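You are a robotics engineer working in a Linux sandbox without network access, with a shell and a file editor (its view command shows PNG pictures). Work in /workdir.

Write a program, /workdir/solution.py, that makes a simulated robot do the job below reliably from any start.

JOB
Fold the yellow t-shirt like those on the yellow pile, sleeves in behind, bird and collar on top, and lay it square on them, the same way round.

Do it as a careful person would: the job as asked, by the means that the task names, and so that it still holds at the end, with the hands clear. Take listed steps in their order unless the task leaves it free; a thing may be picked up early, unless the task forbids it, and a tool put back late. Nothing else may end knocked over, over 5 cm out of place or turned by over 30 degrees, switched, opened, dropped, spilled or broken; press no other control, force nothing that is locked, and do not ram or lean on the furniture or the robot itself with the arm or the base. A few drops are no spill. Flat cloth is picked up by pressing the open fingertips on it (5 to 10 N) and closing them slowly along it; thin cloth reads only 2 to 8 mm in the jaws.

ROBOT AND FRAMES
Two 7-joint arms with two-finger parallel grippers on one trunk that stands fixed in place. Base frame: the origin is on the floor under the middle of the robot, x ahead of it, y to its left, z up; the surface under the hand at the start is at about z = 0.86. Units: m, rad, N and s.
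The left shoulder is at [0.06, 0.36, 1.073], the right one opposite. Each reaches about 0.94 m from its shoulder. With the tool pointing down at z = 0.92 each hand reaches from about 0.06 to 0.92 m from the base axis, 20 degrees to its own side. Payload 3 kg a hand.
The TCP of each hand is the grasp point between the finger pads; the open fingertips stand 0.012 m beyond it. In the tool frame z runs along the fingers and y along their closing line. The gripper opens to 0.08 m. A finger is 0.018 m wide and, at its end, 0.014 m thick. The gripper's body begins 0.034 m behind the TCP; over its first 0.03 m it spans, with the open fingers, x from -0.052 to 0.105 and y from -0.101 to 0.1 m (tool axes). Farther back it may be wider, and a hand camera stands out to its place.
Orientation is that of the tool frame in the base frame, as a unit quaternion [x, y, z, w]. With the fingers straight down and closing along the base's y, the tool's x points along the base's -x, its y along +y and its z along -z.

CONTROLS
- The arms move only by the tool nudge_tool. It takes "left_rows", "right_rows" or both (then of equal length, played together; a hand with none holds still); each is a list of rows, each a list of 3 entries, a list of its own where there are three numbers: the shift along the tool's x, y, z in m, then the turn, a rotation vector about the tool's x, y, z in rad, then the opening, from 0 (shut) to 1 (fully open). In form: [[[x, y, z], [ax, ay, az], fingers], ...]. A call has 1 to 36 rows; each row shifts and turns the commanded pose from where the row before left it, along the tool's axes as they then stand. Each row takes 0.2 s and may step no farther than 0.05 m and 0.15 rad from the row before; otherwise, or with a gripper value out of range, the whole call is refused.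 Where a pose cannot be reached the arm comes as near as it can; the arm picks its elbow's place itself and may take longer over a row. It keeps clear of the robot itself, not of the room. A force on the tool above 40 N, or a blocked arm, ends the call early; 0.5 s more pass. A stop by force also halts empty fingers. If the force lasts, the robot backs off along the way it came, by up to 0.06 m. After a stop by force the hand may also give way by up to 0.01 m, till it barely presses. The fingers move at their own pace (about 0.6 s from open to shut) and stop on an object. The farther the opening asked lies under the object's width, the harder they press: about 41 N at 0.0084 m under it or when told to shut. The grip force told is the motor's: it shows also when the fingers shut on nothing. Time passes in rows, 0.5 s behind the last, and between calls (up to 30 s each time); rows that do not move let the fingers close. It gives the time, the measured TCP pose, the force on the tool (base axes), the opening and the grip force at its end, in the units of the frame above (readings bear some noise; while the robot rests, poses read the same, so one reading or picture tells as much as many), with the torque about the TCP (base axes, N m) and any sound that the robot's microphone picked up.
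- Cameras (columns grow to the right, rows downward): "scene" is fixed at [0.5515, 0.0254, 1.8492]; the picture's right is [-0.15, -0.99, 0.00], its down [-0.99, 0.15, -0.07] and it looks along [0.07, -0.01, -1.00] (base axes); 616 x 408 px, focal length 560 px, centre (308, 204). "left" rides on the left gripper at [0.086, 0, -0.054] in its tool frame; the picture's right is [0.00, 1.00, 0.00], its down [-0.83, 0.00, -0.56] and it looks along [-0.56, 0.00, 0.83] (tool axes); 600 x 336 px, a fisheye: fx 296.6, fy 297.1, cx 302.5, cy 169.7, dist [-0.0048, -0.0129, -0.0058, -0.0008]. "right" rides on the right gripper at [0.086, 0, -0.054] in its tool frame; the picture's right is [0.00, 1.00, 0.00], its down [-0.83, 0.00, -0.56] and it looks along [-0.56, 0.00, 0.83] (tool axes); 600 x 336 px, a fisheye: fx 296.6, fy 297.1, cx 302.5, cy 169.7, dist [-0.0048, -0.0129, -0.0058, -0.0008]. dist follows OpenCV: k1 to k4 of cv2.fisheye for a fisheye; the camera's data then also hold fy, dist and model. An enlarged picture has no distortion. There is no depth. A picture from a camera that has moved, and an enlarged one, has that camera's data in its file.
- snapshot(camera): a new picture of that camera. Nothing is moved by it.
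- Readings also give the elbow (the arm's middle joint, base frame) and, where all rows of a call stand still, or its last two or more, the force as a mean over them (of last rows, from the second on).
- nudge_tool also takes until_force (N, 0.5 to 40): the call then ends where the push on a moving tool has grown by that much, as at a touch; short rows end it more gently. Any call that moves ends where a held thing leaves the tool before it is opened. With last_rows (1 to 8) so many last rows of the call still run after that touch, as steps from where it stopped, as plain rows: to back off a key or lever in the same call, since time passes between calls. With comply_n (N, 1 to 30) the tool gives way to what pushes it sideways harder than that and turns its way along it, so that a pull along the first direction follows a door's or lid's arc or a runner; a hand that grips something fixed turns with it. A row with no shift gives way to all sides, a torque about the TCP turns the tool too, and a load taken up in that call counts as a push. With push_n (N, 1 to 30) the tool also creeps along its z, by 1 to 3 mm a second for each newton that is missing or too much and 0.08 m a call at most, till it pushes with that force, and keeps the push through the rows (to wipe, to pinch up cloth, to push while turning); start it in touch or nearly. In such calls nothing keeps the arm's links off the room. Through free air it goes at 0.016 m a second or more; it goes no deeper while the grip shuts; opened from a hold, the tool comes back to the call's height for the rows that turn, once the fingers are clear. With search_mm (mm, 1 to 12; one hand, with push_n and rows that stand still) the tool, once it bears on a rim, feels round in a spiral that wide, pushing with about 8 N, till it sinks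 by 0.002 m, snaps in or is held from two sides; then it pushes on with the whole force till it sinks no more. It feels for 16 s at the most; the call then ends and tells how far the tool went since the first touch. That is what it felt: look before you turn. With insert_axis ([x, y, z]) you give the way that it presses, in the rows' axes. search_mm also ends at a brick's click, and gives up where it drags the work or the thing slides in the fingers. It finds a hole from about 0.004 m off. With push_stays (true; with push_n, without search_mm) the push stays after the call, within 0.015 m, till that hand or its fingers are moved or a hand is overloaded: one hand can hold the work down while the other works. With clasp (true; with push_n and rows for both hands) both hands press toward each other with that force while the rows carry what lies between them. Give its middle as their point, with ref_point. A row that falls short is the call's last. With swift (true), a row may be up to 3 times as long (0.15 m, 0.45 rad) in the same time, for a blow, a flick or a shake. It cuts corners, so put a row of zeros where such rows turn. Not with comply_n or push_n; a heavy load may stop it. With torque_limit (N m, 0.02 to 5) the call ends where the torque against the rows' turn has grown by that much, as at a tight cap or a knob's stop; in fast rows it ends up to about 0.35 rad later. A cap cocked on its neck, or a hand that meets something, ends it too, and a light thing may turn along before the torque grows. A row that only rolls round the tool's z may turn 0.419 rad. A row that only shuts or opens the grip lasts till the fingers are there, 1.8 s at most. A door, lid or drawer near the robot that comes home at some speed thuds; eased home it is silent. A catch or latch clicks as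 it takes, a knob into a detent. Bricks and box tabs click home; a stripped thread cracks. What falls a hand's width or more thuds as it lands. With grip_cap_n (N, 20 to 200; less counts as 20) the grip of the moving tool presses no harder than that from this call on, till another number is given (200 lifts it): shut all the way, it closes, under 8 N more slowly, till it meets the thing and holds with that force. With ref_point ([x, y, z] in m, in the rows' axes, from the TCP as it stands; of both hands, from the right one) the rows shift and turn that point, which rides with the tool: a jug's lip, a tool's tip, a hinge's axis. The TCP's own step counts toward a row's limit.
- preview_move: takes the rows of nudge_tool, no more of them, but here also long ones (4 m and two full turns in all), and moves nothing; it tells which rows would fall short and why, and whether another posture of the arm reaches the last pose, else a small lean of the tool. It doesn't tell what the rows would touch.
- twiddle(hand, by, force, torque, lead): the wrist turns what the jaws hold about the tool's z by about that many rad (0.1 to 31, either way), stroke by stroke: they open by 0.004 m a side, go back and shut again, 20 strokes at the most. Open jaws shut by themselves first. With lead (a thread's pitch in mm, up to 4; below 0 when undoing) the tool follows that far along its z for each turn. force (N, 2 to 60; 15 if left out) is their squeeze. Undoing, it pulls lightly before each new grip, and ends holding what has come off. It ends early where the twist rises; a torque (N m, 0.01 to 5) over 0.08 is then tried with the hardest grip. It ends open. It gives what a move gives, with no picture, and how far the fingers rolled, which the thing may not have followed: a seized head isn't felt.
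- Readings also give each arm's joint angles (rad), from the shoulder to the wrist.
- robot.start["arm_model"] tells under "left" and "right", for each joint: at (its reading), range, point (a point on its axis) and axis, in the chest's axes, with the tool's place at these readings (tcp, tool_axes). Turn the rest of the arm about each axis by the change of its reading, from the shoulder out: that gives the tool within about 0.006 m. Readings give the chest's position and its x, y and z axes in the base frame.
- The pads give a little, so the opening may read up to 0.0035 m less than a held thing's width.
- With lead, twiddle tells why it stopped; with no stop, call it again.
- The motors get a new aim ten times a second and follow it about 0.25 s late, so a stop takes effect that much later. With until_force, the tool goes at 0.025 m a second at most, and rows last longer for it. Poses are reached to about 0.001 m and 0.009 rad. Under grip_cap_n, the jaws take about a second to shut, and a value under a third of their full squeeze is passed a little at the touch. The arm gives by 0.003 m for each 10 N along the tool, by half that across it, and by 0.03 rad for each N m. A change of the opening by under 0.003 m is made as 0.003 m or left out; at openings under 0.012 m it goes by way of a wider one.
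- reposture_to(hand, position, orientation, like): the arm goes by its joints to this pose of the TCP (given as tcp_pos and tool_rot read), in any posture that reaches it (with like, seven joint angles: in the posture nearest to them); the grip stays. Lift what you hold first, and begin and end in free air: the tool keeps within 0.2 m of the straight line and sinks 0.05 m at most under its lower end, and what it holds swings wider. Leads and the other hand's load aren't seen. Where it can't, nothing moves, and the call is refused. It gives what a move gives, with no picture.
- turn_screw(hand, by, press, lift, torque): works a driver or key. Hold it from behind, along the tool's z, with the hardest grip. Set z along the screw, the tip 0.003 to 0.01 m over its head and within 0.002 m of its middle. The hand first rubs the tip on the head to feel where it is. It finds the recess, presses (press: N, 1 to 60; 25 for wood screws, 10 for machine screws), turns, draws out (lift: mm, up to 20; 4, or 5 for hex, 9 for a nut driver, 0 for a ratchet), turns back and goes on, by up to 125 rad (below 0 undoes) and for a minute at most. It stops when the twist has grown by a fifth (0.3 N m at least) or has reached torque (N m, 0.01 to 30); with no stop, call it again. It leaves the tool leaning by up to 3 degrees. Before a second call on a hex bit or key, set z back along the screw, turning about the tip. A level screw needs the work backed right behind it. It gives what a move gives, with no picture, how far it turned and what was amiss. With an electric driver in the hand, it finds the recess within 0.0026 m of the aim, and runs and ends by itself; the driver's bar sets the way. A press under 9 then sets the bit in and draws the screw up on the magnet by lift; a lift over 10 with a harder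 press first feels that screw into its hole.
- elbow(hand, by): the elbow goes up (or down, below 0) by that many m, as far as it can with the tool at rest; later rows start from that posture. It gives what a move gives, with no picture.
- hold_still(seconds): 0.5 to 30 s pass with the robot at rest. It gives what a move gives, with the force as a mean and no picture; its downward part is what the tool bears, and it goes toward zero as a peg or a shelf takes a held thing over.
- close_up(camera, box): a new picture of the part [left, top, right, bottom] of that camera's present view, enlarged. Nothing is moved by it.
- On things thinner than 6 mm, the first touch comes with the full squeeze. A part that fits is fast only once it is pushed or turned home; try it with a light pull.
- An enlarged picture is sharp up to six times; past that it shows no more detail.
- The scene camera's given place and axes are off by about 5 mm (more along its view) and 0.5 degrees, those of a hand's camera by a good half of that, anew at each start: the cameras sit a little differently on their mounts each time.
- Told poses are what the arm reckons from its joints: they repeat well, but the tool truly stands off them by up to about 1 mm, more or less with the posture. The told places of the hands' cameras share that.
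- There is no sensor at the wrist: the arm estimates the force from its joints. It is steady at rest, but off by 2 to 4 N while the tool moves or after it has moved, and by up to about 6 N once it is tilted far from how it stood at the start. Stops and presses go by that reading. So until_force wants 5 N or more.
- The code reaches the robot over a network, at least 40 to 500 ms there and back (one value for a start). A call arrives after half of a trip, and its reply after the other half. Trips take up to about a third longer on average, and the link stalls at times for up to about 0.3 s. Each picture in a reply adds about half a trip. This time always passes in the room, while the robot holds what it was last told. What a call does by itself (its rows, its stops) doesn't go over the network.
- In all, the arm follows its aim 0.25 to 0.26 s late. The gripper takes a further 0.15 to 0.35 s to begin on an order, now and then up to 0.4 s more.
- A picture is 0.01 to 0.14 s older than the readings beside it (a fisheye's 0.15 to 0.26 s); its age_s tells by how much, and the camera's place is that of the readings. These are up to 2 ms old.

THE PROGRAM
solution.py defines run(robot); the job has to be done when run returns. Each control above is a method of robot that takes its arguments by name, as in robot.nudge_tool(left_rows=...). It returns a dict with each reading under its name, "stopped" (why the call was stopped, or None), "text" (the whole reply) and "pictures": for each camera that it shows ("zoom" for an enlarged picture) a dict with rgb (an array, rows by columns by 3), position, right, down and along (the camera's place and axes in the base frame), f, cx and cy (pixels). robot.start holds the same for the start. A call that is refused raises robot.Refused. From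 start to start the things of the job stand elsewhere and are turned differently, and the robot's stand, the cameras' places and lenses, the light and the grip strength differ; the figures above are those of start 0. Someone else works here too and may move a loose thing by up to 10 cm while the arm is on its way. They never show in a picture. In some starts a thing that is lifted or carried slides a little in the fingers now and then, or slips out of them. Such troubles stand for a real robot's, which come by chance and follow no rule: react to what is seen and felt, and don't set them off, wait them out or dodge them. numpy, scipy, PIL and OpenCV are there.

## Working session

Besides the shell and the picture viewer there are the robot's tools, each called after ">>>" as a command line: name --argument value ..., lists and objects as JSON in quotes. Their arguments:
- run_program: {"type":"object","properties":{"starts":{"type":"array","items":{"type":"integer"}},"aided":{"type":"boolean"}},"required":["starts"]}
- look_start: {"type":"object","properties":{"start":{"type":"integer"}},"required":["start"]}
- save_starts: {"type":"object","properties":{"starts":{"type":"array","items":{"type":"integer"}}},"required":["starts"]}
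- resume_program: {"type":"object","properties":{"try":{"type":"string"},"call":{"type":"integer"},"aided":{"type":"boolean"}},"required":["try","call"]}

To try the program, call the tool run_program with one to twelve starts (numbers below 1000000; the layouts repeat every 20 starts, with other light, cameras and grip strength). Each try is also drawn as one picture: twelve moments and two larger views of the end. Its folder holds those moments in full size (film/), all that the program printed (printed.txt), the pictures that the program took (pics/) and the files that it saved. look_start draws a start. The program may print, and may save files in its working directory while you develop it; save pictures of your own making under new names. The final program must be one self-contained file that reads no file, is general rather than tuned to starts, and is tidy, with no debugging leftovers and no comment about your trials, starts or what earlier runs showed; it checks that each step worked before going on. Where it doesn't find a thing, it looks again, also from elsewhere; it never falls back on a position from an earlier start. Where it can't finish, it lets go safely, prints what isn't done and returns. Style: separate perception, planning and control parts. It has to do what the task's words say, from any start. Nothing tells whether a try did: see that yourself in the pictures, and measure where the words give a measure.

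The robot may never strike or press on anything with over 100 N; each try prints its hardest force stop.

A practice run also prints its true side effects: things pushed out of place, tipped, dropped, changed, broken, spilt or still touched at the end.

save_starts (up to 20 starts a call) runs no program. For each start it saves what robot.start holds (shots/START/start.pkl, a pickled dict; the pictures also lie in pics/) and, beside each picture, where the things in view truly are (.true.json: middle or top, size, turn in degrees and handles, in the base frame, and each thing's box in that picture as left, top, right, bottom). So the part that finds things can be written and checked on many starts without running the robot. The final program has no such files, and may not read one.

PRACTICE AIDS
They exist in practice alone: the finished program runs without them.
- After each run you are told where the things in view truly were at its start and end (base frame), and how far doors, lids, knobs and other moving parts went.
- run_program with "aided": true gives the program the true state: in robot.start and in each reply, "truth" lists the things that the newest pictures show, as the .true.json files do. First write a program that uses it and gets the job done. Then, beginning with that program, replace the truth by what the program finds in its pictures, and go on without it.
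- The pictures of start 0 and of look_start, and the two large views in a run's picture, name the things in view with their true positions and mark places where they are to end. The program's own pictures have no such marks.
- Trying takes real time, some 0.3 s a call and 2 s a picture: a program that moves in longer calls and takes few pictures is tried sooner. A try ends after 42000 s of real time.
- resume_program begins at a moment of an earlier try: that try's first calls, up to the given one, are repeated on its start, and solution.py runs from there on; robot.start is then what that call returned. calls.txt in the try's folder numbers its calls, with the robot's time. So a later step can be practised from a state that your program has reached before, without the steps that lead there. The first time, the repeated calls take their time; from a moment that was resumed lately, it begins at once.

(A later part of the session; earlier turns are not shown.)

```bash
cd /workdir && sed -n 1,420p solution.py
```

```text
"""Fold the flat yellow t-shirt like those on the pile and lay it square on them.

The shirt stays face up. Each of its three folds is made the same way: both hands pinch the
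line of the crease, lift it, and drape the cloth so that the part beyond the crease ends up
underneath. The two sides are folded on the table, and the lower half on the pile itself.
"""
from dataclasses import astuple, dataclass, replace

import cv2
import numpy as np
from scipy import ndimage, optimize
from scipy.spatial import cKDTree
from scipy.spatial.transform import Rotation

HANDS = ("left", "right")
UP = np.array([0.0, 0.0, 1.0])


class Trouble(Exception):
    """A step did not work."""


def unit(angle):
    return np.array([np.cos(angle), np.sin(angle)])


def heading(vector):
    return float(np.arctan2(vector[1], vector[0]))


def wrap(angle):
    return (angle + np.pi) % (2 * np.pi) - np.pi


def distance(a, b):
    return float(np.linalg.norm(np.subtract(a, b)))


@dataclass(frozen=True)
class Frame:
    """A frame on the table: s runs along `angle`, t to the left of it."""
    origin: np.ndarray
    angle: float

    @property
    def axes(self):
        return np.array([unit(self.angle), unit(self.angle + np.pi / 2)])

    def world(self, st):
        return self.origin + np.asarray(st) @ self.axes

    def local(self, xy):
        return (np.asarray(xy) - self.origin) @ self.axes.T

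    def moved(self, s, t, turn=0.0):
        return Frame(self.world([s, t]), self.angle + turn)


# ---------------------------------------------------------------- perception

CELL = 0.001
MAP_X = np.arange(0.28, 1.0, CELL)
MAP_Y = np.arange(-0.75, 0.75, CELL)
CAMERA_AXES = ("right", "down", "along")
MOUNT_SPREAD = np.array([0.003, 0.003, 0.006, 0.005, 0.005, 0.005, 0.01])   # shift, turn, lens scale


def project(picture, points):
    """Fisheye columns and rows of base-frame points; far outside the picture where out of view."""
    ray = np.asarray(points, float) - picture["position"]
    x, y, z = (ray @ np.asarray(picture[axis]) for axis in CAMERA_AXES)
    radius = np.hypot(x, y) + 1e-9
    angle = np.arctan2(radius, z)
    spread = angle * np.polyval([*picture["dist"][::-1], 1.0], angle ** 2)
    spread = np.where(angle < 1.0, spread, 10.0) / radius
    return picture["cx"] + picture["f"] * spread * x, picture["cy"] + picture["fy"] * spread * y


def corrected(picture, error):
    """The picture with its camera's data put right by a mount error."""
    axes = np.array([picture[axis] for axis in CAMERA_AXES])
    turned = Rotation.from_rotvec(error[3:6]).as_matrix().T @ axes
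    return {**picture, **dict(zip(CAMERA_AXES, turned)), "position": picture["position"] + error[:3] @ axes,
            "f": picture["f"] * (1 + error[6]), "fy": picture["fy"] * (1 + error[6])}


def calibrate(sightings, height_spread):
    """A camera's mount error from (view, map place) sightings of one mark.

    Also gives the mark's position and the worst miss in pixels.
    """
    marks = [np.append(place, view.z) for view, place in sightings]

    def misses(p):
        return np.concatenate([np.subtract(project(corrected(view.picture, p[:7] * MOUNT_SPREAD), p[7:]),
                                           project(view.picture, mark))
                               for (view, _), mark in zip(sightings, marks)])

    best = optimize.least_squares(lambda p: np.r_[misses(p) / 0.4, p[:7], (p[9] - marks[0][2]) / height_spread],
                                  np.r_[np.zeros(7), marks[0]]).x
    return best[:7] * MOUNT_SPREAD, best[7:], np.abs(misses(best)).max()


def clear_pixels(picture, jaws_open):
    """The pixels of a hand camera's picture that its own fingers leave free."""
    clear = np.ones(picture["rgb"].shape[:2], np.uint8)
    inner = 88 if jaws_open else 0
    finger = np.array([[inner, 58], [175, 58], [250, 175], [inner, 175]])
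    for side in (1, -1):
        cv2.fillPoly(clear, [np.int32(finger * [side, 1] + [picture["cx"], picture["cy"]])], 0)
    return clear


@dataclass
class Blob:
    """A connected region on the table, as seen from above."""
    outline: np.ndarray
    centre: np.ndarray
    area: float
    whole: bool
    bird: "Blob | None" = None


class TopView:
    """A picture redrawn as a map of the level plane at height z, sorted into cloth and print."""

    def __init__(self, picture, z, jaws_open=True):
        self.picture, self.z = picture, z
        x, y = np.meshgrid(MAP_X, MAP_Y, indexing="ij")
        u, v = (c.astype(np.float32) for c in project(picture, np.stack([x, y, np.full_like(x, z)], -1)))
        self.seen = cv2.remap(clear_pixels(picture, jaws_open), u, v, cv2.INTER_NEAREST) > 0
        smooth = cv2.GaussianBlur(picture["rgb"].astype(np.float32), (0, 0), 0.8) + 1.0
        red, green, blue = np.moveaxis(cv2.remap(smooth, u, v, cv2.INTER_LINEAR, borderValue=(1, 1, 1)), -1, 0)
        burnt = green > 250         # overexposure makes cloth and wood alike look paler
        warm = self.seen & (green > 0.6 * red) & ((green < 0.99 * red) | burnt) & (green > 25)
        paleness = blue / green
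        wood = warm & ~burnt & (paleness > 0.55) & (paleness < 0.85)
        bare = np.median(paleness[wood]) if wood.any() else 0.7
        self.cloth = self.solid(warm & (paleness < bare - np.where(burnt, 0.06, 0.14)), 7)
        self.ink = self.solid(self.cloth & (paleness > bare + 0.03), 3)
        self.bluish = blue > 0.75 * red
        camera = picture["position"]
        self.steep = self.seen & (np.hypot(x - camera[0], y - camera[1]) < 1.3 * (camera[2] - z))

    @staticmethod
    def solid(mask, size):
        disc = cv2.getStructuringElement(cv2.MORPH_ELLIPSE, (size, size))
        closed = cv2.morphologyEx(mask.astype(np.uint8), cv2.MORPH_CLOSE, disc)
        return cv2.morphologyEx(ndimage.binary_fill_holes(closed).astype(np.uint8), cv2.MORPH_OPEN, disc) > 0

    def blobs(self, mask, least_area):
        corner = np.array([MAP_X[0], MAP_Y[0]])
        hidden = ~ndimage.binary_erosion(self.seen, iterations=3)
        count, labels, stats, centres = cv2.connectedComponentsWithStats(mask.astype(np.uint8))
        for label in range(1, count):
            area = stats[label, cv2.CC_STAT_AREA] * CELL ** 2
            if area >= least_area:
                cells = labels == label
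                contours = cv2.findContours(cells.astype(np.uint8), cv2.RETR_EXTERNAL, cv2.CHAIN_APPROX_NONE)[0]
                outline = corner + CELL * max(contours, key=len)[:, 0, ::-1]
                yield cells, Blob(outline, corner + CELL * centres[label][::-1], area, not (cells & hidden).any())

    def birds(self, within=True):
        """The printed birds, the largest first."""
        found = [blob for cells, blob in self.blobs(self.ink & within, 4e-4) if self.bluish[cells].mean() > 0.3]
        return sorted(found, key=lambda blob: -blob.area)

    def patches(self):
        """The pieces of yellow cloth, each with its bird if that shows."""
        return [replace(blob, bird=next(iter(self.birds(cells)), None))
                for cells, blob in self.blobs(self.cloth, 0.008)]

    def mismatch(self, outline):
        """The share of the near view on both sides of an outline that is not as the outline has it."""
        inside = np.zeros(self.seen.shape, np.uint8)
        cv2.fillPoly(inside, [np.int32((outline - [MAP_X[0], MAP_Y[0]]) / CELL)[:, ::-1]], 1)
        depth = CELL * sum(cv2.distanceTransform(part, cv2.DIST_L2, 3) for part in (inside, 1 - inside))
        band = self.steep & (depth > 0.007) & (depth < 0.03)
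        return float((self.cloth != inside)[band].mean()) if band.any() else 1.0


def polish(cost, start, steps):
    """The least of a cost near `start`, searched with first steps of these sizes."""
    simplex = start + np.vstack([np.zeros(len(steps)), np.diag(steps)])
    return optimize.minimize(cost, start, method="Nelder-Mead", options={"initial_simplex": simplex, "xatol": 2e-4})


def fit_frame(parts, pivot, pivot_at):
    """The frame that lays model points on the outlines paired with them; points with no match are ignored.

    The search starts from all headings that put the model point `pivot` at the place `pivot_at`.
    """
    trees = [(points, cKDTree(outline)) for points, outline in parts]

    def posed(p):
        return Frame(pivot_at + p[:2], p[2]).moved(*-pivot)

    def cost(p):
        frame = posed(p)
        gaps = np.concatenate([tree.query(frame.world(points))[0] for points, tree in trees])
        return np.minimum(np.hypot(gaps, 0.002), 0.01).sum()

    start = min((np.array([0, 0, angle]) for angle in np.radians(np.arange(-180, 180, 3))), key=cost)
    return posed(polish(cost, start, [0.004, 0.004, 0.03]).x)


def fit_edge(along, across):
    """Robust straight line across = slope * along + offset."""
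    start = [0.0, np.median(across)]
    return optimize.least_squares(lambda p: p[0] * along + p[1] - across, start, loss="soft_l1", f_scale=0.002).x


def collar_tips(shape):
    """The t of the collar's left and right tips: the outermost peaks of an outline whose s points to the collar."""
    s, t = shape.T
    return t[[np.argmax(np.where(side * t > 0, s + 0.18 * side * t, -1.0)) for side in (1, -1)]]


@dataclass
class Pattern:
    """The spread-out shirt in its own frame: s from the hem to the collar, t from its middle."""
    outline: np.ndarray
    bird: np.ndarray
    bird_centre: np.ndarray
    bird_area: float

    @classmethod
    def measure(cls, patch):
        """The pattern of a patch; None unless that is as symmetric as a spread-out shirt."""
        points, tree = patch.outline[::4], cKDTree(patch.outline)

        def lopsidedness(p):
            frame = Frame(patch.centre, p[0]).moved(0, p[1])
            return tree.query(frame.world(frame.local(points) * [1, -1]))[0].mean()

        angles = heading(patch.bird.centre - patch.centre) + np.radians(np.arange(-40, 41))
        best = min(angles, key=lambda angle: lopsidedness([angle, 0]))
        fit = polish(lopsidedness, np.array([best, 0]), [0.01, 0.002])
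        if fit.fun > 0.004:
            return None
        frame = Frame(patch.centre, fit.x[0]).moved(0, fit.x[1])
        s, t = frame.local(patch.outline).T
        frame = frame.moved(np.median(s[(s < 0) & (np.abs(t) < 0.08)]), 0)
        bird = patch.bird
        return cls(frame.local(patch.outline), frame.local(bird.outline), frame.local(bird.centre), bird.area)

    @property
    def sleeve_reach(self):
        return np.abs(self.outline[:, 1]).max()

    def shoulder(self, t):
        """How far from the hem the top edge is at t."""
        return self.outline[np.abs(self.outline[:, 1] - t) < 0.003, 0].max()


@dataclass
class Shirt:
    """The shirt as it lies now."""
    pattern: Pattern
    frame: Frame
    outline: np.ndarray

    @classmethod
    def locate(cls, pattern, shape, patch):
        """The shirt, last seen in this shape, in a patch; None unless its front lies flat from hem to collar."""
        if patch.bird is None or patch.bird.area < 0.7 * pattern.bird_area:
            return None
        frame = fit_frame([(shape[::6], patch.outline), (pattern.bird[::3], patch.bird.outline)],
                          pattern.bird_centre, patch.bird.centre)
        ends = pattern.outline[np.abs(pattern.outline[:, 1]) < 0.045]
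        gaps = cKDTree(patch.outline).query(frame.world(ends))[0]
        return cls(pattern, frame, patch.outline) if np.percentile(gaps, 90) < 0.03 else None

    @property
    def shape(self):
        return self.frame.local(self.outline)

    def edge(self, side, s):
        """How far from the middle the cloth reaches on one side (1 left, -1 right) at s."""
        along, across = self.shape.T
        return (side * across[np.abs(along - s) < 0.004]).max(initial=0.0)


@dataclass
class Slab:
    """A roughly rectangular patch: a frame in its middle with s toward the collar, and its size."""
    frame: Frame
    length: float
    width: float

    @classmethod
    def measure(cls, outline, angle):
        """The rectangle of an outline whose s axis is near `angle`."""
        centre, _, turn = cv2.minAreaRect(np.float32(outline))
        frame = Frame(np.array(centre), angle + wrap(4 * (np.radians(turn) - angle)) / 4)
        for _ in range(2):
            s, t = frame.local(outline).T
            middle = (s > 0.7 * s.min()) & (s < 0.7 * s.max())
            left, right = (fit_edge(s[middle & (side * t > 0)], t[middle & (side * t > 0)]) for side in (1, -1))
            frame = frame.moved(0, (left[1] + right[1]) / 2, (left[0] + right[0]) / 2)
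        width = left[1] - right[1]
        s, t = frame.local(outline).T
        low = np.median(s[(s < 0) & (np.abs(t) < 0.35 * width)])
        high = np.percentile(s[(s > 0) & (np.abs(t) < 0.45 * width)], 90)
        return cls(frame.moved((low + high) / 2, 0), high - low, width)

    @property
    def corners(self):
        return self.frame.world(np.array([[1, 1], [1, -1], [-1, -1], [-1, 1]]) * [self.length / 2, self.width / 2])

    def overhangs(self, outline):
        """How far an outline reaches over the collar end, the other end, the left side and the right side."""
        s, t = self.frame.local(outline).T
        return np.array([s.max(), -s.min(), t.max(), -t.min()]) - np.repeat([self.length, self.width], 2) / 2


@dataclass
class Pile(Slab):
    """The pile: its rectangle, the height of its top, and its bird in its frame."""
    top: float
    bird: np.ndarray
    bird_centre: np.ndarray
    bird_area: float

    @classmethod
    def seen_in(cls, view, near):
        """The pile nearest to a place in a view of its top; None unless it shows whole with its bird."""
        edges = [patch for patch in TopView(view.picture, view.z - 0.012).patches() if patch.whole and patch.bird]
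        birds = view.birds()
        if not edges or not birds:
            return None
        patch = min(edges, key=lambda patch: distance(patch.centre, near))
        bird = min(birds, key=lambda bird: distance(bird.centre, patch.centre))
        slab = Slab.measure(patch.outline, heading(patch.centre - bird.centre))
        frame = slab.frame
        return cls(frame, slab.length, slab.width, view.z,
                   frame.local(bird.outline), frame.local(bird.centre), bird.area)

    def placed_by(self, view):
        """The pile where a view's nearest whole bird says it is; None if no such bird shows."""
        expected = self.frame.world(self.bird_centre)
        birds = [bird for bird in view.birds()
                 if bird.whole and 0.6 < bird.area / self.bird_area < 1.6 and distance(bird.centre, expected) < 0.16]
        if not birds:
            return None
        bird = min(birds, key=lambda bird: distance(bird.centre, expected))
        return replace(self, frame=fit_frame([(self.bird[::2], bird.outline)], self.bird_centre, bird.centre))

    def shift_to(self, other):
        return np.linalg.norm(other.corners - self.corners, axis=1).max()


@dataclass
class Packet:
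    """The folded shirt on the pile: its patch seen from over its middle, and its outline from over each side."""
    pattern: Pattern
    pile: Pile
    patch: Blob
    rims: dict

    @property
    def tips(self):
        return collar_tips(self.pile.frame.local(self.patch.outline))

    @property
    def skew(self):
        """How far to the left of the pile's middle the collar lies."""
        return self.tips.mean()

    @property
    def pleat(self):
        """How much narrower the collar is than on the spread-out shirt."""
        return np.ptp(collar_tips(self.pattern.outline)) - np.ptp(self.tips)

    @property
    def jut(self):
        """The farthest that the cloth reaches over a side of the pile: by how much, on which side and at which s."""
        return max((side * t - self.pile.width / 2, side, s)
                   for side, rim in self.rims.items() for s, t in self.pile.frame.local(rim))

    def faults(self):
        """What is not neat about it."""
        pile, outline, bird = self.pile, self.patch.outline, self.patch.bird
        over_pile = pile.overhangs(outline)
        checks = {
            "its edges are off the pile's": max(np.abs(over_pile).max(), self.jut[0]) > 0.025,
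            "its size is not the pile's": np.abs(over_pile[::2] + over_pile[1::2]).max() > 0.025,
            "something sticks out": Slab.measure(outline, pile.frame.angle).overhangs(outline).max() > 0.015,
            "its collar is off the middle": abs(self.skew) > 0.018,
            "its collar is pleated": self.pleat > 0.022,
            "its bird is creased or out of place": bird is None or bird.area < 0.85 * pile.bird_area
            or distance(pile.frame.local(bird.centre), pile.bird_centre) > 0.025,
        }
        return [fault for fault, found in checks.items() if found]


# ------------------------------------------------------------------ planning

TIP = 0.012                 # fingertips beyond the TCP
FINGER = 0.018              # a finger's width
CLEAR = 0.04                # from the pile's side to a finger that comes down beside it
REACH = 0.708               # from a shoulder to its wrist's centre
CAMERA_IN_TOOL = np.array([0.086, 0.0, -0.054])
SHOULDER = {"left": np.array([0.06, 0.36, 1.073]), "right": np.array([0.06, -0.36, 1.073])}
END_INSET = 0.02                # of a side crease's pinches from the hem and the shoulder
EDGE_INSET = 0.015              # of the waist's pinches from the folded edges
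SLANT, AIM_OFF = 0.0015, 0.025  # of the waist's pinches and of the last swing, against the collar's drift to the left
HEM_IN, TOP_IN = 0.007, 0.010   # of a side crease from the pile's edge; it rolls outward while the shirt hangs
SLACK, TOE_IN = 0.024, 0.2      # of the hands while the halved strip hangs, which keeps its side flaps shut
PITCH = 0.4                     # lays a pinched crease over toward the outside
JUT_OK, PLEAT_OK, SKEW_OK = 0.02, 0.017, 0.014  # smaller flaws are left, since mending one can make another
WORK_LINE = {1: ([0.688, -0.085], -0.87),       # middle and heading of the first crease, by its side, such
             -1: ([0.668, -0.165], -2.09)}      # that both arms reach all the creases that follow


def tool_down(yaw):
    """Fingers straight down; at yaw 0 the camera is on the robot's side of the hand."""
    return Rotation.from_euler("z", yaw) * Rotation.from_quat([0, 1, 0, 0])
```

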